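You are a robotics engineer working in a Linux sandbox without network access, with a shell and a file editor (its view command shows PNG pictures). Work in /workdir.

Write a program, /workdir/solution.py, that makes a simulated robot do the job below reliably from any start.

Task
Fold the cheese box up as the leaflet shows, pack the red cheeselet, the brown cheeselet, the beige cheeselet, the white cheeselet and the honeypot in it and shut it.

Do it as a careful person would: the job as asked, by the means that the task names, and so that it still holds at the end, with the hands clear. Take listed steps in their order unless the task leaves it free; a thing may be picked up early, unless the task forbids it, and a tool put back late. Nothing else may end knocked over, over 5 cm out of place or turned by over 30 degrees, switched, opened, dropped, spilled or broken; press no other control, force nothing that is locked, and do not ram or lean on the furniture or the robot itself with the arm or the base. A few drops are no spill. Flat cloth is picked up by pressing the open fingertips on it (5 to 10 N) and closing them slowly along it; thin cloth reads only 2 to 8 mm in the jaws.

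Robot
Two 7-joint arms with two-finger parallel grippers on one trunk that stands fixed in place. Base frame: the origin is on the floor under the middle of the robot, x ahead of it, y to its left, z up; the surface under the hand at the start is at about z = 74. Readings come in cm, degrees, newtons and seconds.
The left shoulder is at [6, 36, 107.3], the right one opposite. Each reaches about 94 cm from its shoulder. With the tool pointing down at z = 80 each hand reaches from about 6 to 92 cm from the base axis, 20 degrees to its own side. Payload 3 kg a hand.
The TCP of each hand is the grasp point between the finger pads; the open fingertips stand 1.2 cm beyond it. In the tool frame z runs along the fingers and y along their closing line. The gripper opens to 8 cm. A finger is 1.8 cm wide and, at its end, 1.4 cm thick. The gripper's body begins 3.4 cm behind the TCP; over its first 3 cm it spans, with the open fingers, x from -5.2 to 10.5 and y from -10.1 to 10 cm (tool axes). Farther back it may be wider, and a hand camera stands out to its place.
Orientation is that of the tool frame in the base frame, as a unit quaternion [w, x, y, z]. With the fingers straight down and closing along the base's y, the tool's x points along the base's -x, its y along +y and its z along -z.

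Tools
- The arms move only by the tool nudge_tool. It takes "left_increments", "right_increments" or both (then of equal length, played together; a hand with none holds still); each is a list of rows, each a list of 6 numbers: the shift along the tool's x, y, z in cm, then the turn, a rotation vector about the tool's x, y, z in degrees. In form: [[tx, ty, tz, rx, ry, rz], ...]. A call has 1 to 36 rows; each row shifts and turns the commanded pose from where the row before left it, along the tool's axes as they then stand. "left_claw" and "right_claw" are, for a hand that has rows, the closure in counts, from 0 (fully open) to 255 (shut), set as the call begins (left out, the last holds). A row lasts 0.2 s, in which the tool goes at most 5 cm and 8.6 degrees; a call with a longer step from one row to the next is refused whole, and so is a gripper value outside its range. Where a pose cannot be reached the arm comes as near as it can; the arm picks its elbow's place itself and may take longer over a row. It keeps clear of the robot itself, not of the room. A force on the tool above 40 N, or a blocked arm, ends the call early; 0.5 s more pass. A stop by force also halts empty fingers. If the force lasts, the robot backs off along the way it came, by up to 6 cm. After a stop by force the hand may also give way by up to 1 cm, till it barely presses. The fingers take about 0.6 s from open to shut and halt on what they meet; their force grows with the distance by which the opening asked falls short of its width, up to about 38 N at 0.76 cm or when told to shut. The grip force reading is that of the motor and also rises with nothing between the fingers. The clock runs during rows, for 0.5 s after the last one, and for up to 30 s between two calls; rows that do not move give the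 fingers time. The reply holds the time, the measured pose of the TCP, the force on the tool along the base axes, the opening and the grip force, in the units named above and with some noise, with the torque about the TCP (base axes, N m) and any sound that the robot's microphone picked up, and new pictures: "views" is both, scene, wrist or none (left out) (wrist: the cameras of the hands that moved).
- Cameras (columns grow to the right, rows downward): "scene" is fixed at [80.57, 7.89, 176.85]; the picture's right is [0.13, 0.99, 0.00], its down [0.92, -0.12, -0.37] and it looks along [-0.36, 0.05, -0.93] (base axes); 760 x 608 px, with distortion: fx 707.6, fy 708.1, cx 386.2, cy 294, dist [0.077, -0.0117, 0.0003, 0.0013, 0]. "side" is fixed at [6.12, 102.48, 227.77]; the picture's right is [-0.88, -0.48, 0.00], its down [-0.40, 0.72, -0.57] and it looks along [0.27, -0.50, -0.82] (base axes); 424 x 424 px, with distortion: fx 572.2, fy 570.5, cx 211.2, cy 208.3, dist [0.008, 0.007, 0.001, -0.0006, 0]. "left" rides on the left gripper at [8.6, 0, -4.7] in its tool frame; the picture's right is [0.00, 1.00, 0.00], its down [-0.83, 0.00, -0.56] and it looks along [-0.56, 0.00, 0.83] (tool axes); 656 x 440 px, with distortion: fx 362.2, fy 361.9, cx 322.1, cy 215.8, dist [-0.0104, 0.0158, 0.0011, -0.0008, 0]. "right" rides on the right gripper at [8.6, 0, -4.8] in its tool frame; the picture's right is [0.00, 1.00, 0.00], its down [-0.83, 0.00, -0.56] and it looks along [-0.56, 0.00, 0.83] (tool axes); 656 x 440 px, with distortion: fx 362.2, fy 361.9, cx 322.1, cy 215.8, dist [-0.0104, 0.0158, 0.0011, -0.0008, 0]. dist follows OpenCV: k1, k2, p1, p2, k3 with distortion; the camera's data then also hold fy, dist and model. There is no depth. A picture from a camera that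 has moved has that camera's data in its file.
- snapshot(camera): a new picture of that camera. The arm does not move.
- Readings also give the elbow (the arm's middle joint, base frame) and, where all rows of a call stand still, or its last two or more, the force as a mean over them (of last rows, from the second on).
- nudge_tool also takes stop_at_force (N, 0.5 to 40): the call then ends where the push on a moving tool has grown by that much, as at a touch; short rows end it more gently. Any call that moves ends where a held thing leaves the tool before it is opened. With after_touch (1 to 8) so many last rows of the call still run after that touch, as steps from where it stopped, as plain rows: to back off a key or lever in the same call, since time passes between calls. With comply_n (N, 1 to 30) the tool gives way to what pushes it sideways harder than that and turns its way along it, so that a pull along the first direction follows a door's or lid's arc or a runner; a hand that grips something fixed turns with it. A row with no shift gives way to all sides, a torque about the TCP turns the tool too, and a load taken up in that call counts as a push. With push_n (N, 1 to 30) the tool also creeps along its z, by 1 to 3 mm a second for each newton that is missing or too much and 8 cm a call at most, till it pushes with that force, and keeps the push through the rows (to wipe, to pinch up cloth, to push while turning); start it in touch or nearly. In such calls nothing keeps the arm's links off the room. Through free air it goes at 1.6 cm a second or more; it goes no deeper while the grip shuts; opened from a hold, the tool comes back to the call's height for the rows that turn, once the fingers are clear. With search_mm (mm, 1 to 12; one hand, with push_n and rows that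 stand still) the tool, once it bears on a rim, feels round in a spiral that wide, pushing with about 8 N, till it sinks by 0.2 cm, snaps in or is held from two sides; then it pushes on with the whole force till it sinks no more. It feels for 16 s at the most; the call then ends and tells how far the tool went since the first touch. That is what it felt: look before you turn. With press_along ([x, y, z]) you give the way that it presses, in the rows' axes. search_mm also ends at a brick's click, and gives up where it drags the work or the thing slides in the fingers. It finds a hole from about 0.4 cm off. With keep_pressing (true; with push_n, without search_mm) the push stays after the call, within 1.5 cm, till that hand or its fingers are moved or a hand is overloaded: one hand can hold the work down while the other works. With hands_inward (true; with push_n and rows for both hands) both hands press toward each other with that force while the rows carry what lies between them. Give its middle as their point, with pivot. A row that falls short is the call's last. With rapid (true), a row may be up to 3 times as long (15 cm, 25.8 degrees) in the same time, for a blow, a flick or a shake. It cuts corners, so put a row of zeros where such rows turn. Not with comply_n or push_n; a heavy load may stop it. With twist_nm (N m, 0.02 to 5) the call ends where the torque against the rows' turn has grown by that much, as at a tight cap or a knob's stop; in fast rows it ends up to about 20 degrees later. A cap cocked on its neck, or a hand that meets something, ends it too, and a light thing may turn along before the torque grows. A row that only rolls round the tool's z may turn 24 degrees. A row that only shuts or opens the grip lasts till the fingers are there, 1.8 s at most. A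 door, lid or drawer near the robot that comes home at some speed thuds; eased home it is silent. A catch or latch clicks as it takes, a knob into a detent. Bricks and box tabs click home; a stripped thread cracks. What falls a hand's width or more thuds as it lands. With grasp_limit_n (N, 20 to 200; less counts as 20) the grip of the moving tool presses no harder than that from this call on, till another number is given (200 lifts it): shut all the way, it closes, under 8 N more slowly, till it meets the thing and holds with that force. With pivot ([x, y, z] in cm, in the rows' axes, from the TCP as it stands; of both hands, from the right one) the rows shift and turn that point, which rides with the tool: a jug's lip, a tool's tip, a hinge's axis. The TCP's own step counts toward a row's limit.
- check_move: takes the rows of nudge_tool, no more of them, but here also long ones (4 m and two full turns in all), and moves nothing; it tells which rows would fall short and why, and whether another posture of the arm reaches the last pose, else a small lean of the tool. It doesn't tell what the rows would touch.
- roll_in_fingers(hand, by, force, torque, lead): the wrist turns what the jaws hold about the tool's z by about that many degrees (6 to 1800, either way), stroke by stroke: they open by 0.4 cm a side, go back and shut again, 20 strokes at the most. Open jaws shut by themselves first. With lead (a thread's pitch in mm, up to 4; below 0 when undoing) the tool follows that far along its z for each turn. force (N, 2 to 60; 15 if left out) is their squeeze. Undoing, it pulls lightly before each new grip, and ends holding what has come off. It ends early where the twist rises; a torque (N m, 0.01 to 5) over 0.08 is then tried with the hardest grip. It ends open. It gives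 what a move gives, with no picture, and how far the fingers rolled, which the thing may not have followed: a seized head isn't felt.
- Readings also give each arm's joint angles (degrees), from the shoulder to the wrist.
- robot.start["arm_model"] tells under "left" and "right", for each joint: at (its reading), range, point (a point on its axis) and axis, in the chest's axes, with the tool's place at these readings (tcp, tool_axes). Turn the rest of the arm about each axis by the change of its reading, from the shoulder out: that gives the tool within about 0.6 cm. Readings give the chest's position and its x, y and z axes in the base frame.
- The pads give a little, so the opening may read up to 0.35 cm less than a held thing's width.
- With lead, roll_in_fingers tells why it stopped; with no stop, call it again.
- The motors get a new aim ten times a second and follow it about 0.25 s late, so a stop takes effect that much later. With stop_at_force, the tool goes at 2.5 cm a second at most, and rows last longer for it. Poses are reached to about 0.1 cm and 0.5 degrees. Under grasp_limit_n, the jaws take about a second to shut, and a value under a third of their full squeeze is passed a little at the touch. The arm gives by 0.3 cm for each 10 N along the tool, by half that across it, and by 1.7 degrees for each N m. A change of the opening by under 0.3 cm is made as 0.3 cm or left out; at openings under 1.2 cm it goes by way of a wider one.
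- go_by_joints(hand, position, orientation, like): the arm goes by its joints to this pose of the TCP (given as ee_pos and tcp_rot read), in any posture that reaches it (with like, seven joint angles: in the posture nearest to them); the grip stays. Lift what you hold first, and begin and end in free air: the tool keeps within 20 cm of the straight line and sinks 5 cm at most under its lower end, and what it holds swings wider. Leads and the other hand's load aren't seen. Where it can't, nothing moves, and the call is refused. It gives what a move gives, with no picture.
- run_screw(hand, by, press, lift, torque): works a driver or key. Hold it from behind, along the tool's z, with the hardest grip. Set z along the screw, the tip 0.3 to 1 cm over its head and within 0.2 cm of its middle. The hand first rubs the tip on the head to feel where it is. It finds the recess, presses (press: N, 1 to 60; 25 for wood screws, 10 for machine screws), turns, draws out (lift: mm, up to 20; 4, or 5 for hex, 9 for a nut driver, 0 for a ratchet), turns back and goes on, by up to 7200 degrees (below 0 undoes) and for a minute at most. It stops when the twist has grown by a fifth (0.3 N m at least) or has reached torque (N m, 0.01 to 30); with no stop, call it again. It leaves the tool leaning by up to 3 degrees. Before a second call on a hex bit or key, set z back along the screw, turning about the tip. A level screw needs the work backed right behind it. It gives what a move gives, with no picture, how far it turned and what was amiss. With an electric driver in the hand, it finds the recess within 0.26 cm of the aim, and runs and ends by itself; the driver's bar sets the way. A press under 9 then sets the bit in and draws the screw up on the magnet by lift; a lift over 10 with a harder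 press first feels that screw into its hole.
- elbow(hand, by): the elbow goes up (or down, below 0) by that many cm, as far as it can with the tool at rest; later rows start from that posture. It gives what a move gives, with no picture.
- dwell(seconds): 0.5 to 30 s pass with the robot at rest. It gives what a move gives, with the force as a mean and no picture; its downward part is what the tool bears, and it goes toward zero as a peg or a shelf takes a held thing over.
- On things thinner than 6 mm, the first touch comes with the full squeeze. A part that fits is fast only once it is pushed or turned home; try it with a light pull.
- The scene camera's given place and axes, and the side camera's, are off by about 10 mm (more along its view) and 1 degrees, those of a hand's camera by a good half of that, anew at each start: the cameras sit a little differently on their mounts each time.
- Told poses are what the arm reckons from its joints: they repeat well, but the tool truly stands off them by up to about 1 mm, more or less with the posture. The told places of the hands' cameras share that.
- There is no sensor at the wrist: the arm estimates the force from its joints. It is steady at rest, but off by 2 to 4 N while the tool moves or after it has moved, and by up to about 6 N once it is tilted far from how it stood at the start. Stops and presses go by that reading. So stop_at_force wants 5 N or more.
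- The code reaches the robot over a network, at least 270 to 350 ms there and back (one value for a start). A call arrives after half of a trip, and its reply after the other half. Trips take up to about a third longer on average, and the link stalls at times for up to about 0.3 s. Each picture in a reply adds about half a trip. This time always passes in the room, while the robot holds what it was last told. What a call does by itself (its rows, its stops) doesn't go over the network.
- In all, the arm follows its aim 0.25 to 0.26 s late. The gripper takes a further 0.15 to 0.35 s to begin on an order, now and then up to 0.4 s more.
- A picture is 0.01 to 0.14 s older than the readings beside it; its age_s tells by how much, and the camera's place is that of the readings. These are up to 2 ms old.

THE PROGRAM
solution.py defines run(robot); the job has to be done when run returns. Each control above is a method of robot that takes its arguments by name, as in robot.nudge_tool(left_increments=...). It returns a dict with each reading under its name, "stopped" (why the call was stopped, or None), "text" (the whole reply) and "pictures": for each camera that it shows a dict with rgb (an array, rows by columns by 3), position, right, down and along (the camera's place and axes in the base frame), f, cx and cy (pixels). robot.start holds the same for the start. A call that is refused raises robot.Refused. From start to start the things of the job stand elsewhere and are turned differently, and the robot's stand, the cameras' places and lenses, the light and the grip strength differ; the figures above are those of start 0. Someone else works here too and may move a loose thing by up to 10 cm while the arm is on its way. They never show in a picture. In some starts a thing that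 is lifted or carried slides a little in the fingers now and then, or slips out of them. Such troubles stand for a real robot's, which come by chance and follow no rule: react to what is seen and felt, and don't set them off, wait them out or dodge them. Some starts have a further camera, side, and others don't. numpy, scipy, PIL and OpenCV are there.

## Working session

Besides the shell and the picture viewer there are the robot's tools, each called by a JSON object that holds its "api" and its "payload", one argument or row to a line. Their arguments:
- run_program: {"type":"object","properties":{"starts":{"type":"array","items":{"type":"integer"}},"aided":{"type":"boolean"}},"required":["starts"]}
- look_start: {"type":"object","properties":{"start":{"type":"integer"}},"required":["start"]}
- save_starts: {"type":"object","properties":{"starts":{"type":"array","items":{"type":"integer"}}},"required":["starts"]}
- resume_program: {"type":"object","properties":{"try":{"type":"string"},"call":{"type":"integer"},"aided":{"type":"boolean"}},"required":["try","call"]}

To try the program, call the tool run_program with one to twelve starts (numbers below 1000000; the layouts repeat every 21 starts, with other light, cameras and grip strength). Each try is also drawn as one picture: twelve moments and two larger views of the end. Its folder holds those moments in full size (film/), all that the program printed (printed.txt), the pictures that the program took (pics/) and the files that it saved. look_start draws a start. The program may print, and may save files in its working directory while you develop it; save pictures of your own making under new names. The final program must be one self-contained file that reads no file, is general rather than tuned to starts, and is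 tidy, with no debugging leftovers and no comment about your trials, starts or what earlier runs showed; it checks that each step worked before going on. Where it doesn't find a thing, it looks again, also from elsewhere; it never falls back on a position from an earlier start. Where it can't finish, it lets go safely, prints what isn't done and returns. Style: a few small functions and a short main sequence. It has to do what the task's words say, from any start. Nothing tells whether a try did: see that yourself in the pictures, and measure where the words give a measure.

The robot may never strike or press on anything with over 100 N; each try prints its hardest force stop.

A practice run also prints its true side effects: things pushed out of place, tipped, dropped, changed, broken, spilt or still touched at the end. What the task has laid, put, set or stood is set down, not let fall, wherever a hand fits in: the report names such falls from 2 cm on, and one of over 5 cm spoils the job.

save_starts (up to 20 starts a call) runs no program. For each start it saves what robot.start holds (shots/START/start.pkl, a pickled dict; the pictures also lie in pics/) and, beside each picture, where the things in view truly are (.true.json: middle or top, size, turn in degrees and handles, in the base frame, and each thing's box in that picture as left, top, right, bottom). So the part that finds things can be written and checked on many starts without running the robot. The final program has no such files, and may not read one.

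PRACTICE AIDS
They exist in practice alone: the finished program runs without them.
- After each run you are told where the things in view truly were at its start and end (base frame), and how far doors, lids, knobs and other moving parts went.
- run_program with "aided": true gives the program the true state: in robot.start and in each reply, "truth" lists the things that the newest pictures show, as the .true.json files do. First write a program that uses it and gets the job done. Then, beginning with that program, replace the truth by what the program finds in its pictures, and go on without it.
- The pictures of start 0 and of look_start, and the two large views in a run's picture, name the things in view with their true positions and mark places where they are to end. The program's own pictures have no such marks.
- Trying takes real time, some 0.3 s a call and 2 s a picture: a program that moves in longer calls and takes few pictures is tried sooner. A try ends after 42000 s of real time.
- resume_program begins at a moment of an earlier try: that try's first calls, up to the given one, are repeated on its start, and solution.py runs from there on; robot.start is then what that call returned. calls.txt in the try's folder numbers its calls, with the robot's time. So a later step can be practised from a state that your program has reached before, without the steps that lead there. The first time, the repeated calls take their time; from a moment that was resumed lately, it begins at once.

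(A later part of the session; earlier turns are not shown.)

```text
truly, at the end (base frame, cm): cheese box middle [51.8, 4.4, 74.1], turned 179.0 degrees; red cheeselet middle [55.8, 8.3, 75.5], turned 4.0 degrees; cheese box inside top [51.8, 4.2, 74.3], turned 179.0 degrees; brown cheeselet middle [47.8, 8.4, 75.5], turned 71.0 degrees; beige cheeselet middle [55.7, 0.5, 75.5], turned 131.0 degrees; white cheeselet middle [48.2, 0.5, 75.5], turned -146.0 degrees; honeypot middle [52.1, 4.3, 75.8], turned -82.0 degrees; cheese box lid flap middle [51.4, -25.9, 84.6], turned to 47.1 degrees (shut 90.0, open 0.0); cheese box left lid wing middle [59.6, -16.9, 81.3], turned to 92.6 degrees (shut 90.0, open 0.0); cheese box right lid wing middle [43.5, -16.7, 81.3], turned to 93.9 degrees (shut 90.0, open 0.0); cheese box lid middle [51.5, -17.3, 79.4], turned to -1.5 degrees (shut 90.0, open 0.0); cheese box wall top middle [51.9, 13.3, 79.1], turned to 88.7 degrees (shut 90.0, open 0.0); cheese box front wall middle [51.9, 13.6, 76.6], turned to 89.4 degrees (shut 90.0, open 0.0); cheese box inner wall middle [51.9, 12.9, 76.7], turned to 90.4 degrees (shut 90.0, open 0.0); cheese box left front ear middle [57.6, 13.2, 76.6], turned to 89.6 degrees (shut 90.0, open 0.0); cheese box right front ear middle [46.1, 13.3, 76.6], turned to 89.6 degrees (shut 90.0, open 0.0)
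truly, parts that move: cheese box left back ear turns from 90 (shut) to 0 (open) degrees: 0 at the start, -27.8 to 166.8 on the way, 96.5 at the end; cheese box right front ear turns from 90 (shut) to 0 (open) degrees: -0 at the start, -33.3 to 162.6 on the way, 89.6 at the end; cheese box left side turns from 90 (shut) to 0 (open) degrees: 0 at the start, 0 to 147.8 on the way, 89.4 at the end; cheese box left lid wing turns from 90 (shut) to 0 (open) degrees: 0 at the start, -0.1 to 157.5 on the way, 92.6 at the end; cheese box right side turns from 90 (shut) to 0 (open) degrees: 0 at the start, 0 to 149.4 on the way, 89.6 at the end; cheese box back wall turns from 90 (shut) to 0 (open) degrees: -0 at the start, -4.2 to 87.7 on the way, 23.8 at the end; cheese box lid turns from 90 (shut) to 0 (open) degrees: 0 at the start, -2.4 to 2.8 on the way, -1.5 at the end; cheese box left front ear turns from 90 (shut) to 0 (open) degrees: -0 at the start, -27.8 to 160.3 on the way, 89.6 at the end
To fold the panel flap: the right hand fell short (stopped in row 2 (right hand): the force on the tool changed by as much as was asked; the commanded pose now lies on the row's line, as far along as the tool got).
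To fold the panel flap: the right hand fell short (stopped in row 3 (right hand): the force on the tool changed by as much as was asked; the commanded pose now lies on the row's line, as far along as the tool got).
To tuck the flap in: the right hand fell short (stopped in row 4 (right hand): the force on the tool passed its limit at 40 N (the readings are from after the stop); the commanded pose is now the measured one).
To tuck the flap in: the right hand fell short (stopped in row 5 (right hand): the force on the tool passed its limit at 40 N (the readings are from after the stop); the commanded pose is now the measured one).
To tuck the flap in: the right hand fell short (stopped in row 5 (right hand): the force on the tool passed its limit at 40 N (the readings are from after the stop); the commanded pose is now the measured one).
Stopped: could not tuck the flap in. Not done: shut the box.

start 112: the program ran to its end; ended at 2125 s after 799 calls; force stops 0; side effects: none; picture: runs/104_start112/film.png
truly, at the start (base frame, cm): cheese box middle [61.2, 8.2, 74.1], turned -165.0 degrees; red cheeselet middle [42.5, -0.3, 75.2], turned -17.0 degrees; cheese box inside top [61.2, 8.1, 74.3], turned -165.0 degrees; brown cheeselet middle [90.2, 23.4, 75.2], turned -26.0 degrees; beige cheeselet middle [51.7, 33.3, 75.2], turned -36.0 degrees; white cheeselet middle [70.3, -33.7, 75.2], turned 69.0 degrees; honeypot middle [60.3, -35.2, 75.5], turned -33.0 degrees; cheese box right lid wing middle [57.3, -16.6, 74.1], turned to 0.0 degrees (shut 90.0, open 0.0); cheese box lid middle [67.0, -13.7, 74.1], turned to 0.0 degrees (shut 90.0, open 0.0); cheese box lid flap middle [69.7, -24.0, 74.1], turned to 0.0 degrees (shut 90.0,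 open 0.0); cheese box right back ear middle [53.4, -5.8, 74.1], turned to 0.0 degrees (shut 90.0, open 0.0); cheese box back wall middle [64.1, -3.0, 74.1], turned to -0.0 degrees (shut 90.0, open 0.0); cheese box left lid wing middle [76.8, -11.5, 74.1], turned to 0.0 degrees (shut 90.0, open 0.0); cheese box inner wall middle [56.8, 24.8, 74.1], turned to 0.0 degrees (shut 90.0, open 0.0); cheese box wall top middle [57.5, 22.2, 74.1], turned to -0.0 degrees (shut 90.0, open 0.0); cheese box right front ear middle [47.5, 16.8, 74.1], turned to -0.0 degrees (shut 90.0, open 0.0)
truly, at the end (base frame, cm): cheese box middle [51.9, 4.0, 74.1], turned 178.0 degrees; red cheeselet middle [56.0, 7.9, 75.5], turned -64.0 degrees; cheese box inside top [51.9, 3.8, 74.3], turned 178.0 degrees; beige cheeselet middle [55.8, 0.0, 75.5], turned 7.0 degrees; white cheeselet middle [48.6, 0.3, 75.5], turned 23.0 degrees; honeypot middle [51.9, 3.7, 75.8], turned -36.0 degrees; cheese box wall top middle [52.2, 12.9, 79.1], turned to 86.2 degrees (shut 90.0, open 0.0); cheese box front wall middle [52.2, 13.2, 76.6], turned to 89.4 degrees (shut 90.0, open 0.0); cheese box inner wall middle [52.2, 12.5, 76.7], turned to 92.9 degrees (shut 90.0, open 0.0); cheese box right front ear middle [46.5, 13.0, 76.6], turned to 89.6 degrees (shut 90.0, open 0.0); cheese box left front ear middle [58.0, 12.7, 76.6], turned to 89.6 degrees (shut 90.0, open 0.0); cheese box lid flap middle [52.2, 12.0, 76.4], turned to 85.1 degrees (shut 90.0, open 0.0); cheese box lid middle [51.9, 3.3, 78.7], turned to 94.6 degrees (shut 90.0, open 0.0); cheese box back wall middle [51.6, -5.3, 76.6], turned to 87.6 degrees (shut 90.0, open 0.0); cheese box left back ear middle [57.6, -5.0, 76.6], turned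 to 89.5 degrees (shut 90.0, open 0.0); cheese box right back ear middle [45.8, -4.6, 76.6], turned to 89.4 degrees (shut 90.0, open 0.0)
truly, parts that move: cheese box right lid wing turns from 90 (shut) to 0 (open) degrees: 0 at the start, 0 to 157.2 on the way, 91.8 at the end; cheese box lid turns from 90 (shut) to 0 (open) degrees: 0 at the start, -2.6 to 94.6 on the way, 94.6 at the end; cheese box lid flap turns from 90 (shut) to 0 (open) degrees: 0 at the start, 0 to 95.3 on the way, 85.1 at the end; cheese box right back ear turns from 90 (shut) to 0 (open) degrees: 0 at the start, -38.5 to 164.8 on the way, 89.4 at the end; cheese box back wall turns from 90 (shut) to 0 (open) degrees: -0 at the start, -5.5 to 90.7 on the way, 87.6 at the end; cheese box left lid wing turns from 90 (shut) to 0 (open) degrees: 0 at the start, -0.1 to 157.4 on the way, 91.7 at the end; cheese box inner wall turns from 90 (shut) to 0 (open) degrees: 0 at the start, 0 to 106 on the way, 92.9 at the end; cheese box wall top turns from 90 (shut) to 0 (open) degrees: -0 at the start, -0.1 to 98.9 on the way, 86.2 at the end
The box is folded, packed and shut.

start 113: the program ran to its end; ended at 2031 s after 792 calls; force stops 3, the hardest at 40 N; side effects: none; picture: runs/104_start113/film.png
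truly, at the start (base frame, cm): cheese box middle [65.2, 14.3, 74.1], turned -174.0 degrees; red cheeselet middle [85.6, 23.3, 75.2], turned 20.0 degrees; cheese box inside top [65.2, 14.2, 74.3], turned -174.0 degrees; brown cheeselet middle [72.4, 46.2, 75.2], turned 88.0 degrees; beige cheeselet middle [89.1, 32.8, 75.2], turned 125.0 degrees; white cheeselet middle [48.6, -15.6, 75.2], turned -147.0 degrees; honeypot middle [71.1, -33.7, 75.5], turned 9.0 degrees; cheese box right front ear middle [52.9, 24.8, 74.1], turned to -0.0 degrees (shut 90.0, open 0.0); cheese box inner wall middle [63.3, 31.4, 74.1], turned to 0.0 degrees (shut 90.0, open 0.0); cheese box wall top middle [63.6, 28.7, 74.1], turned to -0.0 degrees (shut 90.0, open 0.0); cheese box front wall middle [63.9, 25.9, 74.1], turned to -0.0 degrees (shut 90.0, open 0.0); cheese box right side middle [54.1, 13.2, 74.1], turned to 0.0 degrees (shut 90.0, open 0.0); cheese box left front ear middle [74.9, 27.2, 74.1], turned to -0.0 degrees (shut 90.0, open 0.0); cheese box right back ear middle [55.4, 1.6, 74.1], turned to 0.0 degrees (shut 90.0, open 0.0); cheese box right lid wing middle [57.6, -9.7, 74.1], turned to 0.0 degrees (shut 90.0, open 0.0); cheese box left side middle [76.2, 15.5, 74.1], turned to 0.0 degrees (shut 90.0, open 0.0)
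truly, at the end (base frame, cm): cheese box middle [52.1, 4.1, 74.1], turned 178.0 degrees; red cheeselet middle [56.0, 7.9, 75.5], turned -29.0 degrees; cheese box inside top [52.1, 4.0, 74.3], turned 178.0 degrees; brown cheeselet middle [49.0, 8.0, 75.5], turned 130.0 degrees; beige cheeselet middle [56.0, 0.0, 75.5], turned 144.0 degrees; white cheeselet middle [48.3, 0.4, 75.5], turned 165.0 degrees; honeypot middle [52.4, 4.1, 75.8], turned 38.0 degrees; cheese box lid flap middle [50.7, -28.7, 79.0], turned to 1.1 degrees (shut 90.0, open 0.0); cheese box left lid wing middle [59.2, -18.5, 78.9], turned to 94.5 degrees (shut 90.0, open 0.0); cheese box right lid wing middle [43.0, -17.9, 78.9], turned to 91.8 degrees (shut 90.0, open 0.0); cheese box lid middle [51.2, -18.3, 76.9], turned to -1.6 degrees (shut 90.0, open 0.0); cheese box wall top middle [52.4, 13.0, 79.1], turned to 87.3 degrees (shut 90.0, open 0.0); cheese box front wall middle [52.4, 13.3, 76.6], turned to 89.4 degrees (shut 90.0, open 0.0); cheese box inner wall middle [52.4, 12.6, 76.7], turned to 91.8 degrees (shut 90.0, open 0.0); cheese box right front ear middle [46.7, 13.2, 76.6], turned to 89.6 degrees (shut 90.0, open 0.0); cheese box left front ear middle [58.2, 12.7, 76.6], turned to 89.6 degrees (shut 90.0, open 0.0)
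truly, parts that move: cheese box right front ear turns from 90 (shut) to 0 (open) degrees: -0 at the start, -27.8 to 162.1 on the way, 89.6 at the end; cheese box inner wall turns from 90 (shut) to 0 (open) degrees: 0 at the start, 0 to 110.3 on the way, 91.8 at the end; cheese box wall top turns from 90 (shut) to 0 (open) degrees: -0 at the start, -0 to 98.6 on the way, 87.3 at the end; cheese box front wall turns from 90 (shut) to 0 (open) degrees: -0 at the start, -0.8 to 90.9 on the way, 89.4 at the end; cheese box right side turns from 90 (shut) to 0 (open) degrees: 0 at the start, 0 to 147.9 on the way, 89.2 at the end; cheese box left front ear turns from 90 (shut) to 0 (open) degrees: -0 at the start, -24.3 to 161.6 on the way, 89.6 at the end; cheese box right back ear turns from 90 (shut) to 0 (open) degrees: 0 at the start, -27.8 to 164.4 on the way, 95.3 at the end; cheese box right lid wing turns from 90 (shut) to 0 (open) degrees: 0 at the start, -0.1 to 156.3 on the way, 91.8 at the end
To tuck the flap in: the right hand fell short (stopped in row 5 (right hand): the force on the tool passed its limit at 40 N (the readings are from after the stop); the commanded pose is now the measured one).
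To tuck the flap in: the right hand fell short (stopped in row 6 (right hand): the force on the tool passed its limit at 40 N (the readings are from after the stop); the commanded pose is now the measured one).
To tuck the flap in: the right hand fell short (stopped in row 5 (right hand): the force on the tool passed its limit at 40 N (the readings are from after the stop); the commanded pose is now the measured one).
Stopped: could not tuck the flap in. Not done: shut the box.

start 114: the program ran to its end; ended at 405 s after 164 calls; force stops 0; side effects: none; picture: runs/104_start114/film.png
truly, at the start (base frame, cm): cheese box middle [69.8, 7.5, 74.1], turned 177.0 degrees; red cheeselet middle [64.4, 46.1, 75.2], turned 86.0 degrees; cheese box inside top [69.8, 7.4, 74.3], turned 177.0 degrees; brown cheeselet middle [42.3, 34.5, 75.2], turned 144.0 degrees; beige cheeselet middle [39.8, 22.3, 75.2], turned 50.0 degrees; white cheeselet middle [43.8, -35.2, 75.2], turned -174.0 degrees; honeypot middle [59.9, -29.4, 75.5], turned 56.0 degrees; cheese box right front ear middle [59.4, 19.9, 74.1], turned to -0.0 degrees (shut 90.0, open 0.0); cheese box right lid wing middle [58.4, -14.9, 74.1], turned to 0.0 degrees (shut 90.0, open 0.0); cheese box lid middle [68.5, -15.2, 74.1], turned to 0.0 degrees (shut 90.0, open 0.0); cheese box lid flap middle [67.9, -25.8, 74.1], turned to 0.0 degrees (shut 90.0, open 0.0); cheese box right back ear middle [58.1, -3.4, 74.1], turned to 0.0 degrees (shut 90.0, open 0.0); cheese box inner wall middle [70.7, 24.7, 74.1], turned to 0.0 degrees (shut 90.0, open 0.0); cheese box back wall middle [69.1, -4.1, 74.1], turned to -0.0 degrees (shut 90.0, open 0.0); cheese box wall top middle [70.6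, 21.9, 74.1], turned to -0.0 degrees (shut 90.0, open 0.0); cheese box left lid wing middle [78.6, -16.1, 74.1], turned to 0.0 degrees (shut 90.0, open 0.0)
truly, at the end (base frame, cm): cheese box middle [67.3, 6.8, 74.2], turned 162.0 degrees; red cheeselet middle [64.4, 46.1, 75.2], turned 86.0 degrees; cheese box inside top [67.3, 6.6, 74.3], turned 162.0 degrees; brown cheeselet middle [44.0, 42.0, 75.2], turned 148.0 degrees; beige cheeselet middle [52.0, 37.0, 75.2], turned 50.0 degrees; white cheeselet middle [44.0, -40.9, 75.2], turned -174.0 degrees; honeypot middle [60.2, -41.2, 75.5], turned 55.0 degrees; cheese box lid flap middle [57.1, -25.0, 74.2], turned to 0.0 degrees (shut 90.0, open 0.0); cheese box right front ear middle [60.3, 21.4, 74.2], turned to 0.0 degrees (shut 90.0, open 0.0); cheese box lid middle [60.4, -14.9, 74.2], turned to 0.0 degrees (shut 90.0, open 0.0); cheese box right lid wing middle [50.6, -12.1, 74.2], turned to 0.0 degrees (shut 90.0, open 0.0); cheese box inner wall middle [72.5, 23.1, 74.2], turned to -0.0 degrees (shut 90.0, open 0.0); cheese box left lid wing middle [69.9, -18.3, 74.2], turned to -0.0 degrees (shut 90.0, open 0.0); cheese box wall top middle [71.7, 20.5, 74.2], turned to -0.0 degrees (shut 90.0, open 0.0); cheese box right side middle [56.7, 10.2, 74.1], turned to 0.0 degrees (shut 90.0, open 0.0); cheese box front wall middle [70.9, 17.9, 74.2], turned to 0.0 degrees (shut 90.0, open 0.0)
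truly, parts that move: cheese box right front ear turns from 90 (shut) to 0 (open) degrees: -0 at the start, -0 to -0 on the way, 0 at the end; cheese box right lid wing turns from 90 (shut) to 0 (open) degrees: 0 at the start, 0 to 0 on the way, 0 at the end; cheese box lid turns from 90 (shut) to 0 (open) degrees: 0 at the start, 0 to 0 on the way, 0 at the end; cheese box lid flap turns from 90 (shut) to 0 (open) degrees: 0 at the start, 0 to 0 on the way, 0 at the end; cheese box right back ear turns from 90 (shut) to 0 (open) degrees: 0 at the start, 0 to 0 on the way, 0 at the end; cheese box inner wall turns from 90 (shut) to 0 (open) degrees: 0 at the start, 0 to 0 on the way, -0 at the end; cheese box back wall turns from 90 (shut) to 0 (open) degrees: -0 at the start, -0 to -0 on the way, -0 at the end; cheese box wall top turns from 90 (shut) to 0 (open) degrees: -0 at the start, -0 to -0 on the way, -0 at the end
To push the blank to its place: the fingers missed the brown cheeselet.
To push the blank to its place: the blank cannot be pushed to its place.
To push the blank to its place: the blank cannot be pushed to its place.
To push the blank to its place: the blank cannot be pushed to its place.
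To push the blank to its place: the blank cannot be pushed to its place.
To push the blank to its place: the blank cannot be pushed to its place.
To push the blank to its place: the blank cannot be pushed to its place.
To push the blank to its place: the blank cannot be pushed to its place.
To push the blank to its place: the blank cannot be pushed to its place.
To push the blank to its place: the blank cannot be pushed to its place.
To push the blank to its place: the blank cannot be pushed to its place.
To push the blank to its place: the blank cannot be pushed to its place.
To push the blank to its place: the blank cannot be pushed to its place.
To push the blank to its place: the blank cannot be pushed to its place.
To push the blank to its place: the blank cannot be pushed to its place.
To push the blank to its place: the blank cannot be pushed to its place.
To push the blank to its place: the blank cannot be pushed to its place.
To push the blank to its place: the blank cannot be pushed to its place.
Stopped: could not push the blank to its place. Not done: lay out the blank, fold the tray, fold the lid, pack the box, shut the box.

start 115: the program ran to its end; ended at 1923 s after 750 calls; force stops 0; side effects: none; picture: runs/104_start115/film.png
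truly, at the start (base frame, cm): cheese box middle [57.8, 5.2, 74.1], turned 133.0 degrees; red cheeselet middle [69.1, 46.4, 75.2], turned 49.0 degrees; cheese box inside top [57.7, 5.1, 74.3], turned 133.0 degrees; brown cheeselet middle [56.3, 41.8, 75.2], turned -52.0 degrees; beige cheeselet middle [70.2, 31.1, 75.2], turned -110.0 degrees; white cheeselet middle [69.7, -37.7, 75.2], turned -136.0 degrees; honeypot middle [62.2, -25.0, 75.5], turned -13.0 degrees; cheese box left back ear middle [57.0, -10.8, 74.1], turned to 0.0 degrees (shut 90.0, open 0.0); cheese box left lid wing middle [48.0, -17.9, 74.1], turned to 0.0 degrees (shut 90.0, open 0.0); cheese box left side middle [65.4, -2.8, 74.1], turned to 0.0 degrees (shut 90.0, open 0.0); cheese box right side middle [50.2, 13.3, 74.1], turned to 0.0 degrees (shut 90.0, open 0.0); cheese box right front ear middle [58.7, 21.4, 74.1], turned to -0.0 degrees (shut 90.0, open 0.0); cheese box back wall middle [49.4, -2.7, 74.1], turned to -0.0 degrees (shut 90.0, open 0.0); cheese box lid middle [41.3, -10.4, 74.1], turned to 0.0 degrees (shut 90.0, open 0.0); cheese box right back ear middle [41.8, 5.3, 74.1], turned to 0.0 degrees (shut 90.0, open 0.0); cheese box lid flap middle [33.6, -17.7, 74.1], turned to 0.0 degrees (shut 90.0, open 0.0)
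truly, at the end (base frame, cm): cheese box middle [51.8, 3.6, 74.1], turned 179.0 degrees; red cheeselet middle [56.1, 7.3, 75.5], turned 33.0 degrees; cheese box inside top [51.8, 3.4, 74.3], turned 179.0 degrees; brown cheeselet middle [47.8, 7.6, 75.5], turned -9.0 degrees; beige cheeselet middle [55.4, -0.4, 75.5], turned -66.0 degrees; white cheeselet middle [47.9, -0.5, 75.5], turned 148.0 degrees; honeypot middle [51.9, 3.5, 75.8], turned -13.0 degrees; cheese box wall top middle [52.0, 12.4, 79.1], turned to 89.4 degrees (shut 90.0, open 0.0); cheese box front wall middle [52.0, 12.8, 76.6], turned to 89.4 degrees (shut 90.0, open 0.0); cheese box inner wall middle [52.0, 12.0, 76.6], turned to 89.8 degrees (shut 90.0, open 0.0); cheese box right front ear middle [46.2, 12.5, 76.6], turned to 89.6 degrees (shut 90.0, open 0.0); cheese box left front ear middle [57.7, 12.3, 76.6], turned to 89.6 degrees (shut 90.0, open 0.0); cheese box lid flap middle [52.0, 11.6, 76.4], turned to 85.1 degrees (shut 90.0, open 0.0); cheese box back wall middle [51.6, -5.7, 76.6], turned to 87.6 degrees (shut 90.0, open 0.0); cheese box left back ear middle [57.6, -5.4, 76.6], turned to 89.5 degrees (shut 90.0, open 0.0); cheese box lid middle [51.8, 2.9, 78.7], turned to 94.6 degrees (shut 90.0, open 0.0)
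truly, parts that move: cheese box left back ear turns from 90 (shut) to 0 (open) degrees: 0 at the start, -22.1 to 162 on the way, 89.5 at the end; cheese box left lid wing turns from 90 (shut) to 0 (open) degrees: 0 at the start, -0.2 to 157 on the way, 91.6 at the end; cheese box left side turns from 90 (shut) to 0 (open) degrees: 0 at the start, 0 to 145.6 on the way, 89.6 at the end; cheese box right side turns from 90 (shut) to 0 (open) degrees: 0 at the start, 0 to 148.6 on the way, 89.6 at the end; cheese box right front ear turns from 90 (shut) to 0 (open) degrees: -0 at the start, -29.7 to 162.4 on the way, 89.6 at the end; cheese box back wall turns from 90 (shut) to 0 (open) degrees: -0 at the start, -4.3 to 90.6 on the way, 87.6 at the end; cheese box lid turns from 90 (shut) to 0 (open) degrees: 0 at the start, -2.9 to 94.6 on the way, 94.6 at the end; cheese box right back ear turns from 90 (shut) to 0 (open) degrees: 0 at the start, -30.3 to 165.7 on the way, 89.5 at the end
The box is folded, packed and shut.

start 116: the program ran to its end; ended at 1615 s after 633 calls; force stops 3, the hardest at 78 N; side effects: none; picture: runs/104_start116/film.png
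truly, at the start (base frame, cm): cheese box middle [63.8, 6.3, 74.1], turned -172.0 degrees; red cheeselet middle [61.2, 37.7, 75.2], turned 165.0 degrees; cheese box inside top [63.9, 6.1, 74.3], turned -172.0 degrees; brown cheeselet middle [69.5, 32.7, 75.2], turned -142.0 degrees; beige cheeselet middle [89.1, 20.6, 75.2], turned -157.0 degrees; white cheeselet middle [51.5, -30.6, 75.2], turned 169.0 degrees; honeypot middle [70.0, -44.5, 75.5], turned 172.0 degrees; cheese box right front ear middle [51.3, 16.4, 74.1], turned to -0.0 degrees (shut 90.0, open 0.0); cheese box inner wall middle [61.5, 23.3, 74.1], turned to 0.0 degrees (shut 90.0, open 0.0); cheese box wall top middle [61.9, 20.6, 74.1], turned to -0.0 degrees (shut 90.0, open 0.0); cheese box front wall middle [62.3, 17.8, 74.1], turned to -0.0 degrees (shut 90.0, open 0.0); cheese box right lid wing middle [56.9, -17.9, 74.1], turned to 0.0 degrees (shut 90.0, open 0.0); cheese box right back ear middle [54.4, -6.7, 74.1], turned to 0.0 degrees (shut 90.0, open 0.0); cheese box lid middle [66.9, -16.2, 74.1], turned to 0.0 degrees (shut 90.0, open 0.0); cheese box back wall middle [65.4, -5.2, 74.1], turned to -0.0 degrees (shut 90.0, open 0.0); cheese box right side middle [52.8, 4.8, 74.1], turned to 0.0 degrees (shut 90.0, open 0.0)
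truly, at the end (base frame, cm): cheese box middle [52.3, 4.2, 74.1], turned 179.0 degrees; red cheeselet middle [61.2, 37.7, 75.2], turned 165.0 degrees; cheese box inside top [52.3, 4.0, 74.3], turned 179.0 degrees; brown cheeselet middle [71.1, 37.2, 75.2], turned -142.0 degrees; beige cheeselet middle [89.1, 20.6, 75.2], turned -157.0 degrees; white cheeselet middle [52.0, -41.5, 75.1], turned 169.0 degrees; honeypot middle [70.0, -44.5, 75.5], turned 172.0 degrees; cheese box lid flap middle [51.5, -28.8, 78.3], turned to 1.2 degrees (shut 90.0, open 0.0); cheese box left lid wing middle [59.8, -18.5, 78.4], turned to 94.4 degrees (shut 90.0, open 0.0); cheese box right lid wing middle [43.7, -18.2, 78.4], turned to 92.8 degrees (shut 90.0, open 0.0); cheese box lid middle [51.8, -18.3, 76.5], turned to -1.4 degrees (shut 90.0, open 0.0); cheese box wall top middle [52.5, 13.0, 79.1], turned to 84.5 degrees (shut 90.0, open 0.0); cheese box front wall middle [52.5, 13.4, 76.6], turned to 89.4 degrees (shut 90.0, open 0.0); cheese box inner wall middle [52.5, 12.6, 76.7], turned to 94.6 degrees (shut 90.0, open 0.0); cheese box right front ear middle [46.7, 13.1, 76.6], turned to 89.6 degrees (shut 90.0, open 0.0); cheese box left front ear middle [58.2, 12.9, 76.6], turned to 89.6 degrees (shut 90.0, open 0.0)
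truly, parts that move: cheese box right front ear turns from 90 (shut) to 0 (open) degrees: -0 at the start, -27.8 to 162.7 on the way, 89.6 at the end; cheese box inner wall turns from 90 (shut) to 0 (open) degrees: 0 at the start, 0 to 110.4 on the way, 94.6 at the end; cheese box wall top turns from 90 (shut) to 0 (open) degrees: -0 at the start, -0.1 to 98.7 on the way, 84.5 at the end; cheese box front wall turns from 90 (shut) to 0 (open) degrees: -0 at the start, -0.7 to 90.9 on the way, 89.4 at the end; cheese box right lid wing turns from 90 (shut) to 0 (open) degrees: 0 at the start, -0.2 to 157.7 on the way, 92.8 at the end; cheese box right back ear turns from 90 (shut) to 0 (open) degrees: 0 at the start, -27.8 to 165 on the way, 95.7 at the end; cheese box lid turns from 90 (shut) to 0 (open) degrees: 0 at the start, -2.6 to 2.8 on the way, -1.4 at the end; cheese box back wall turns from 90 (shut) to 0 (open) degrees: -0 at the start, -4.3 to 88.1 on the way, 10.8 at the end
To fold the panel flap: the right hand fell short (stopped in row 2 (right hand): the force on the tool passed its limit at 40 N (the readings are from after the stop); the commanded pose is now the measured one).
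To fold the panel flap: the right hand fell short (stopped in row 2 (right hand): the force on the tool passed its limit at 40 N (the readings are from after the stop); the commanded pose is now the measured one).
To fold the panel flap: the right hand fell short (stopped in row 2 (right hand): the force on the tool passed its limit at 78 N (the readings are from after the stop); the commanded pose is now the measured one).
Stopped: could not fold the panel flap. Not done: fold the lid, pack the box, shut the box.

start 122: the program ran to its end; ended at 1436 s after 561 calls; force stops 1, the hardest at 40 N; side effects: none; picture: runs/104_start122/film.png
truly, at the start (base frame, cm): cheese box middle [66.1, 8.7, 74.1], turned 164.0 degrees; red cheeselet middle [69.1, 39.4, 75.2], turned 130.0 degrees; cheese box inside top [66.1, 8.6, 74.3], turned 164.0 degrees; brown cheeselet middle [39.3, 17.0, 75.2], turned 43.0 degrees; beige cheeselet middle [52.5, 44.8, 75.2], turned 40.0 degrees; white cheeselet middle [55.8, -32.1, 75.2], turned -61.0 degrees; honeypot middle [89.9, -31.0, 75.5], turned 77.0 degrees; cheese box right lid wing middle [50.2, -10.8, 74.1], turned to 0.0 degrees (shut 90.0, open 0.0); cheese box lid middle [60.0, -13.2, 74.1], turned to 0.0 degrees (shut 90.0, open 0.0); cheese box right back ear middle [52.3, 0.6, 74.1], turned to 0.0 degrees (shut 90.0, open 0.0); cheese box back wall middle [63.0, -2.5, 74.1], turned to -0.0 degrees (shut 90.0, open 0.0); cheese box lid flap middle [57.1, -23.4, 74.1], turned to 0.0 degrees (shut 90.0, open 0.0); cheese box left lid wing middle [69.7, -16.2, 74.1], turned to 0.0 degrees (shut 90.0, open 0.0); cheese box left back ear middle [73.7, -5.4, 74.1], turned to 0.0 degrees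 (shut 90.0, open 0.0); cheese box right side middle [55.4, 11.7, 74.1], turned to 0.0 degrees (shut 90.0, open 0.0); cheese box right front ear middle [58.6, 23.0, 74.1], turned to -0.0 degrees (shut 90.0, open 0.0)
truly, at the end (base frame, cm): cheese box middle [55.7, 2.3, 78.8], turned -179.0 degrees; red cheeselet middle [69.1, 39.4, 75.2], turned 130.0 degrees; cheese box inside top [55.7, 2.1, 78.9], turned -179.0 degrees; brown cheeselet middle [44.0, 37.2, 75.2], turned 43.0 degrees; beige cheeselet middle [52.5, 44.8, 75.2], turned 40.0 degrees; white cheeselet middle [56.0, -41.0, 75.2], turned -61.0 degrees; honeypot middle [89.9, -31.0, 75.5], turned 77.0 degrees; cheese box front wall middle [55.6, 8.9, 85.6], turned to 89.4 degrees (shut 90.0, open 0.0); cheese box wall top middle [55.6, 7.4, 87.6], turned to 84.5 degrees (shut 90.0, open 0.0); cheese box right front ear middle [49.9, 8.6, 85.4], turned to 89.6 degrees (shut 90.0, open 0.0); cheese box lid flap middle [56.3, -29.8, 74.2], turned to 1.1 degrees (shut 90.0, open 0.0); cheese box inner wall middle [55.6, 8.3, 85.3], turned to 94.7 degrees (shut 90.0, open 0.0); cheese box left front ear middle [61.4, 8.7, 85.5], turned to 89.6 degrees (shut 90.0, open 0.0); cheese box right lid wing middle [46.8, -19.6, 75.7], turned to 55.4 degrees (shut 90.0, open 0.0); cheese box lid middle [56.1, -19.1, 74.2], turned to -0.7 degrees (shut 90.0, open 0.0); cheese box left lid wing middle [66.0, -19.3, 74.9], turned to 22.1 degrees (shut 90.0, open 0.0)
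truly, parts that move: cheese box right lid wing turns from 90 (shut) to 0 (open) degrees: 0 at the start, 0 to 109.4 on the way, 55.4 at the end; cheese box lid turns from 90 (shut) to 0 (open) degrees: 0 at the start, -2.7 to 3.1 on the way, -0.7 at the end; cheese box right back ear turns from 90 (shut) to 0 (open) degrees: 0 at the start, -36.1 to 165.3 on the way, 95.9 at the end; cheese box back wall turns from 90 (shut) to 0 (open) degrees: -0 at the start, -4.4 to 88.7 on the way, 31.2 at the end; cheese box lid flap turns from 90 (shut) to 0 (open) degrees: 0 at the start, 0 to 1.9 on the way, 1.1 at the end; cheese box left lid wing turns from 90 (shut) to 0 (open) degrees: 0 at the start, -0.2 to 49.2 on the way, 22.1 at the end; cheese box left back ear turns from 90 (shut) to 0 (open) degrees: 0 at the start, -25.1 to 163.8 on the way, 95.2 at the end; cheese box right side turns from 90 (shut) to 0 (open) degrees: 0 at the start, 0 to 150 on the way, 89.7 at the end
To fold the panel ('side', 1): the fingers did not meet the card's edge.
Stopped: the box was not found again. Not done: fold the lid, pack the box, shut the box.
```

```bash
cd /workdir && dev/w 104 1400
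```

```text
== 106: wing 1 #531@54.5,181.3 w+=22 wing -1 #556@54.4,181.4 w-=22(-3) back #572@54.3,180.9 BA~34 w-=22(-2) wing -1 125 0 CLEARANCE 1.2 CLEARANCE 1.2 CLEARANCE 1.2 #593@54.,181.8 BA~29 w-=59 wing -1 165 5 CLEARANCE 1.3 CLEARANCE 1.2 CLEARANCE 0.7 CLEARANCE 0.7 CLEARANCE 1.3 #617@53.8,182.2 w-=93 wing 1 125 0 CLEARANCE 1.2 CLEARANCE 1.2 CLEARANCE 1.2 CLEARANCE 1.2 CLEARANCE 1.2 #639@53.9,181. w+=57 wing 1 165 5 CLEARANCE 1.2 CLEARANCE 1.2 CLEARANCE 0.7 CLEARANCE 0.8 CLEARANCE 1.2 #664@53.8,180.6 w+=92 flap #677@53.7,180.6 BA~30 FL=47(-2) 

== 107: wing 1 #470@55.,179.5 w+=21(-2) wing -1 #496@54.9,179.4 w-=21(-2) w+=21(-3) back #512@54.8,178.9 BA~34 FL=1 w-=21 w+=21 wing -1 125 0 CLEARANCE 1.2 CLEARANCE 1.2 CLEARANCE 1.2 #533@54.6,179.6 BA~29 w-=59 wing -1 165 5 CLEARANCE 1.3 CLEARANCE 1.2 CLEARANCE 0.5 CLEARANCE 0.5 CLEARANCE 1.2 #557@54.4,179.9 BA~19 w-=94 wing 1 125 0 CLEARANCE 1.4 CLEARANCE 1.3 CLEARANCE 1.2 CLEARANCE 1.3 CLEARANCE 1.3 #581@54.4,179.1 w+=58 wing 1 165 5 CLEARANCE 1.3 CLEARANCE 1.3 CLEARANCE 0.6 CLEARANCE 0.6 CLEARANCE 1.3 #605@54.2,179.2 FL=1 w+=94 flap PRINT To fold the panel flap: the right hand fell short (stopped in row 5 (right hand): the force on the tool changed by as much as was asked; the commanded pose now lies on the row's line, as far along as the tool got). #614@54.2,179.1 FL=1 flap PRINT To fold the panel flap: the right hand fell short (stopped in row 5 (right hand): the force on the tool passed its limit at 40 N (the readings are from after the stop); the commanded pose is now the measured one). #623@54.2,179.1 LI=-1(+2) FL=1 flap PRINT To fold the panel flap: the right hand fell short (stopped in row 5 (right hand): the force on the tool changed by as much as was asked; the commanded pose now lies on the row's line, as far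 along as the tool got). #632@54.2,179.1 LI=-1(+2) FL=1 PRINT Stopped: could not fold the panel flap. Not done: fold the lid, pack the box, shut the box. 

== 108: wing 1 #472@52.7,180.7 w+=21(-2) tray #483@56.,180.1 w+=21 wing -1 #508@56.,180.1 w-=22(-2) back #524@55.9,180.2 BA~34 w-=22 wing -1 125 0 CLEARANCE 1.3 CLEARANCE 1.3 CLEARANCE 1.3 quality 0.72 #546@55.5,182.3 BA~15 LI=-1(+25) w-=53(+8) w+=21(+8) wing -1 165 5 CLEARANCE 1.2 CLEARANCE 1.2 CLEARANCE 0.6 CLEARANCE 0.6 CLEARANCE 1.2 quality 0.78 #570@55.2,183.4 BA~18 LI=-1(+20) FL=1(+7) w-=92(+8) w+=21(+29) tray quality 0.73 #582@52.,179.7 BA~8 LI=-2(+34) FL=1(+4) w-=92(+8) w+=21(+19) wing 1 125 0 CLEARANCE 1.2 CLEARANCE 1.1 CLEARANCE 1.2 CLEARANCE 1.2 CLEARANCE 1.2 quality 0.77 #605@52.3,177.1 LI=-1(+19) FL=1(+10) w-=92(+7) w+=54(+3) wing 1 165 5 CLEARANCE 1.2 CLEARANCE 1.2 CLEARANCE 0.6 CLEARANCE 0.7 CLEARANCE 1.2 #629@52.7,174.6 BA~14 LI=-1(+3) FL=1(+45) w-=92(+2) w+=91(-3) 

== 109: wing 1 #504@52.7,182.4 w+=22 tray #516@56.,179.9 wing -1 #541@56.,179.9 w-=21(-3) w+=22 back #557@56.,180. BA~34 w-=21 wing -1 125 0 CLEARANCE 1.2 CLEARANCE 1.2 CLEARANCE 1.2 #579@55.7,181.4 BA~26 FL=1 w-=56 wing -1 165 5 CLEARANCE 1.3 CLEARANCE 1.2 CLEARANCE 0.6 CLEARANCE 0.6 CLEARANCE 1.2 quality 0.65 #603@55.5,181.4 BA~20 FL=1(+31) w-=92(+7) w+=22(-26) tray quality 0.67 #615@52.,179.2 BA~26 LI=-2(-9) FL=1(+28) w-=92(+14) w+=22(-25) wing 1 125 0 CLEARANCE 1.4 CLEARANCE 1.4 CLEARANCE 1.3 CLEARANCE 1.3 CLEARANCE 1.3 quality 0.58 #650@52.,179.4 BA~13 LI=-1 FL=1(-2) w-=92 w+=62 wing 1 165 5 CLEARANCE 1.2 CLEARANCE 1.2 CLEARANCE 0.7 CLEARANCE 0.7 CLEARANCE 1.2 #673@51.9,179.2 FL=1 w+=93 flap PRINT To fold the panel flap: the right hand fell short (stopped in row 2 (right hand): the force on the tool passed its limit at 45 N (the readings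 are from after the stop); the commanded pose is now the measured one). #681@51.9,179.2 FL=1 flap PRINT To fold the panel flap: the right hand fell short (stopped in row 2 (right hand): the force on the tool passed its limit at 40 N (the readings are from after the stop); the commanded pose is now the measured one). #689@51.9,179.2 FL=1 flap PRINT To fold the panel flap: the right hand fell short (stopped in row 2 (right hand): the force on the tool passed its limit at 49 N (the readings are from after the stop); the commanded pose is now the measu

== 110: wing 1 #462@53.,-179.9 w+=22(-3) tray #473@56.1,-179.5 w+=22(-3) wing -1 #498@56.4,-179.6 w-=18 w+=22(-3) back #514@56.4,-179.7 BA~34 w+=22 wing -1 125 0 CLEARANCE 1.2 CLEARANCE 1.2 CLEARANCE 1.2 #536@56.1,-178.6 BA~29 w-=59 wing -1 165 5 CLEARANCE 1.2 CLEARANCE 1.2 CLEARANCE 0.7 CLEARANCE 0.7 CLEARANCE 1.2 #560@55.9,-177.8 w-=92 tray #572@52.,-179.9 wing 1 125 0 CLEARANCE 1.2 CLEARANCE 1.2 CLEARANCE 1.1 CLEARANCE 1.1 CLEARANCE 1.1 #595@52.3,-182.1 w+=53 wing 1 165 5 CLEARANCE 1.1 CLEARANCE 1.0 CLEARANCE 0.7 CLEARANCE 0.8 CLEARANCE 1.1 #620@52.5,-183. w+=92 flap #633@52.3,-182.7 FL=47(-2) 

== 111: wing 1 #478@52.3,181.3 w+=21(-2) tray #490@55.9,180. w+=21 wing -1 #515@55.8,180. w-=20(-3) w+=21(-3) back #531@55.8,180.2 BA~34 FL=1 w-=20 w+=21 wing -1 125 0 CLEARANCE 1.1 CLEARANCE 1.1 CLEARANCE 1.1 #553@55.7,180.8 BA~29 w-=60 wing -1 165 5 CLEARANCE 1.3 CLEARANCE 1.3 CLEARANCE 0.8 CLEARANCE 0.8 CLEARANCE 1.2 #577@55.5,180.9 BA~19 FL=1(+12) w-=94 tray #589@52.1,179.9 FL=1 wing 1 125 0 CLEARANCE 1.3 CLEARANCE 1.3 CLEARANCE 1.1 CLEARANCE 1.1 CLEARANCE 1.1 #612@52.1,179.4 w+=58 wing 1 165 5 CLEARANCE 1.2 CLEARANCE 1.2 CLEARANCE 0.7 CLEARANCE 0.8 CLEARANCE 1.2 #636@52.,179.2 w+=93 flap PRINT To fold the panel flap: the right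 hand fell short (stopped in row 2 (right hand): the force on the tool changed by as much as was asked; the commanded pose now lies on the row's line, as far along as the tool got). #645@51.9,179.3 FL=1 flap PRINT To fold the panel flap: the right hand fell short (stopped in row 3 (right hand): the force on the tool changed by as much as was asked; the commanded pose now lies on the row's line, as far along as the tool got). #654@51.9,179.3 FL=1 whi[ 0.7 -1. ] flap #667@51.8,179.3 BA~23 FL=47(-2) whi[ 0.7 -1. ] 

== 112: wing 1 #487@51.4,-181.7 w+=22(-2) tray #498@55.9,-180.2 w+=22(-2) wing -1 #523@55.9,-180.5 w-=22(-2) w+=22(-3) back #539@55.7,-180.5 BA~35 FL=1 w-=22 w+=22 wing -1 125 0 CLEARANCE 1.1 CLEARANCE 1.1 CLEARANCE 1.1 #561@55.3,-178.9 BA~30 w-=57 wing -1 165 5 CLEARANCE 1.2 CLEARANCE 1.1 CLEARANCE 0.6 CLEARANCE 0.6 CLEARANCE 1.1 #585@55.,-178.2 w-=92 tray #597@52.,-180.1 wing 1 125 0 CLEARANCE 1.3 CLEARANCE 1.3 CLEARANCE 1.2 CLEARANCE 1.2 CLEARANCE 1.2 #620@52.1,-181.1 w+=58 wing 1 165 5 CLEARANCE 1.2 CLEARANCE 1.2 CLEARANCE 0.8 CLEARANCE 0.8 CLEARANCE 1.2 #645@52.,-181.7 w+=92 flap #658@52.,-181.7 BA~32 FL=47(-2) 

== 113: tray #462@51.9,-180.2 wing 1 #486@52.,-179.9 w+=22 tray #497@56.1,-179.9 wing -1 #522@56.1,-180.1 w-=22(-3) back #538@56.1,-179.9 BA~33 w-=22 wing -1 125 0 CLEARANCE 1.2 CLEARANCE 1.2 CLEARANCE 1.2 quality 0.75 #560@55.5,-177.2 BA~23 FL=1(+57) w-=51 wing -1 165 5 CLEARANCE 1.3 CLEARANCE 1.2 CLEARANCE 0.6 CLEARANCE 0.6 CLEARANCE 1.1 quality 0.63 #584@55.2,-176. BA~26 FL=1(+57) w-=92(+14) tray quality 0.67 #596@52.,-180.6 FL=1(+57) w-=92(+7) wing 1 125 0 CLEARANCE 1.4 CLEARANCE 1.4 CLEARANCE 1.2 CLEARANCE 1.2 CLEARANCE 1.2 quality 0.63 #619@52.1,-182.3 BA~23 LI=-1(-4) FL=1(+57) w-=92(+7) w+=58(-6) wing 1 165 5 CLEARANCE 1.3 CLEARANCE 1.3 CLEARANCE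 0.7 CLEARANCE 0.8 CLEARANCE 1.3 quality 0.76 #643@52.1,-182.5 BA~10 LI=-1(+2) FL=1(+57) w-=92 w+=94 

== 114: 
== 115: wing 1 #457@52.2,180.9 w+=22 tray #468@56.,179.8 wing -1 #493@56.,179.5 w-=22 back #509@55.9,179.5 BA~35 wing -1 125 0 CLEARANCE 1.2 CLEARANCE 1.2 CLEARANCE 1.2 #531@55.8,180.3 BA~30 FL=1(+24) w-=57 w+=22 wing -1 165 5 CLEARANCE 1.2 CLEARANCE 1.1 CLEARANCE 0.6 CLEARANCE 0.6 CLEARANCE 1.2 #555@55.5,181. FL=1(+26) w-=92 tray #567@51.9,179.9 FL=1(+26) wing 1 125 0 CLEARANCE 1.3 CLEARANCE 1.3 CLEARANCE 1.2 CLEARANCE 1.2 CLEARANCE 1.2 #590@52.,179. FL=1(+13) w+=58 wing 1 165 5 CLEARANCE 1.2 CLEARANCE 1.2 CLEARANCE 0.7 CLEARANCE 0.8 CLEARANCE 1.2 #614@52.,178.4 FL=1(+7) w+=92 flap #626@51.9,178.4 FL=47(-2) 

== 116: wing 1 #450@51.4,-179.1 w+=22 tray #462@55.9,-180. wing -1 #487@56.,-179.6 w-=22 back #503@55.9,-179.6 BA~34 w+=22 wing -1 125 0 CLEARANCE 1.2 CLEARANCE 1.2 CLEARANCE 1.2 quality 0.72 #525@55.5,-178. BA~24 FL=1(+29) w-=56 wing -1 165 5 CLEARANCE 1.2 CLEARANCE 1.2 CLEARANCE 0.5 CLEARANCE 0.5 CLEARANCE 1.2 quality 0.78 #549@55.3,-177.4 FL=1(+34) w-=93 tray #561@52.1,-179.6 FL=1(+34) wing 1 125 0 CLEARANCE 1.4 CLEARANCE 1.3 CLEARANCE 1.3 CLEARANCE 1.3 CLEARANCE 1.3 quality 0.73 #584@52.2,-180.9 BA~15 FL=1(+33) w+=57(+5) wing 1 165 5 CLEARANCE 1.2 CLEARANCE 1.2 CLEARANCE 0.7 CLEARANCE 0.7 CLEARANCE 1.2 #608@52.1,-181.1 BA~9 LI=-1 FL=1(+20) w+=94 flap PRINT To fold the panel flap: the right hand fell short (stopped in row 2 (right hand): the force on the tool passed its limit at 40 N (the readings are from after the stop); the commanded pose is now the measured one). #616@52.1,-181.1 FL=1 flap PRINT To fold the panel flap: the right hand fell short (stopped in row 2 (right hand): the force on the tool passed its limit at 40 N (the readings are from after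 the stop); the commanded pose is now the measured one). #624@52.1,-181.1 FL=1 flap PRINT To fold the panel flap: the right hand fell short (stopped in row 2 (right hand): the force on the tool passed its limit at 78 N (the readings are from after the stop); the commanded pose is now the measured one). #633@52.1,-181.1 FL=1 PRINT Sto

== 122: tray #451@52.,179.9 wing 1 #475@52.,179.6 w+=22 tray #486@56.,179.6 FL=1(-2) wing -1 #511@56.,179.5 LI=-1 FL=1(-2) w-=22(-4) w+=22(-2) back #527@56.,179.4 BA~36 FL=1 w-=22(-2) w+=22 wing -1 125 0 CLEARANCE 1.2 CLEARANCE 1.2 CLEARANCE 1.2 quality 0.12 quality 0.18 PRINT Stopped: the box was not found again. Not done: fold the lid, pack the box, shut the box. 
```

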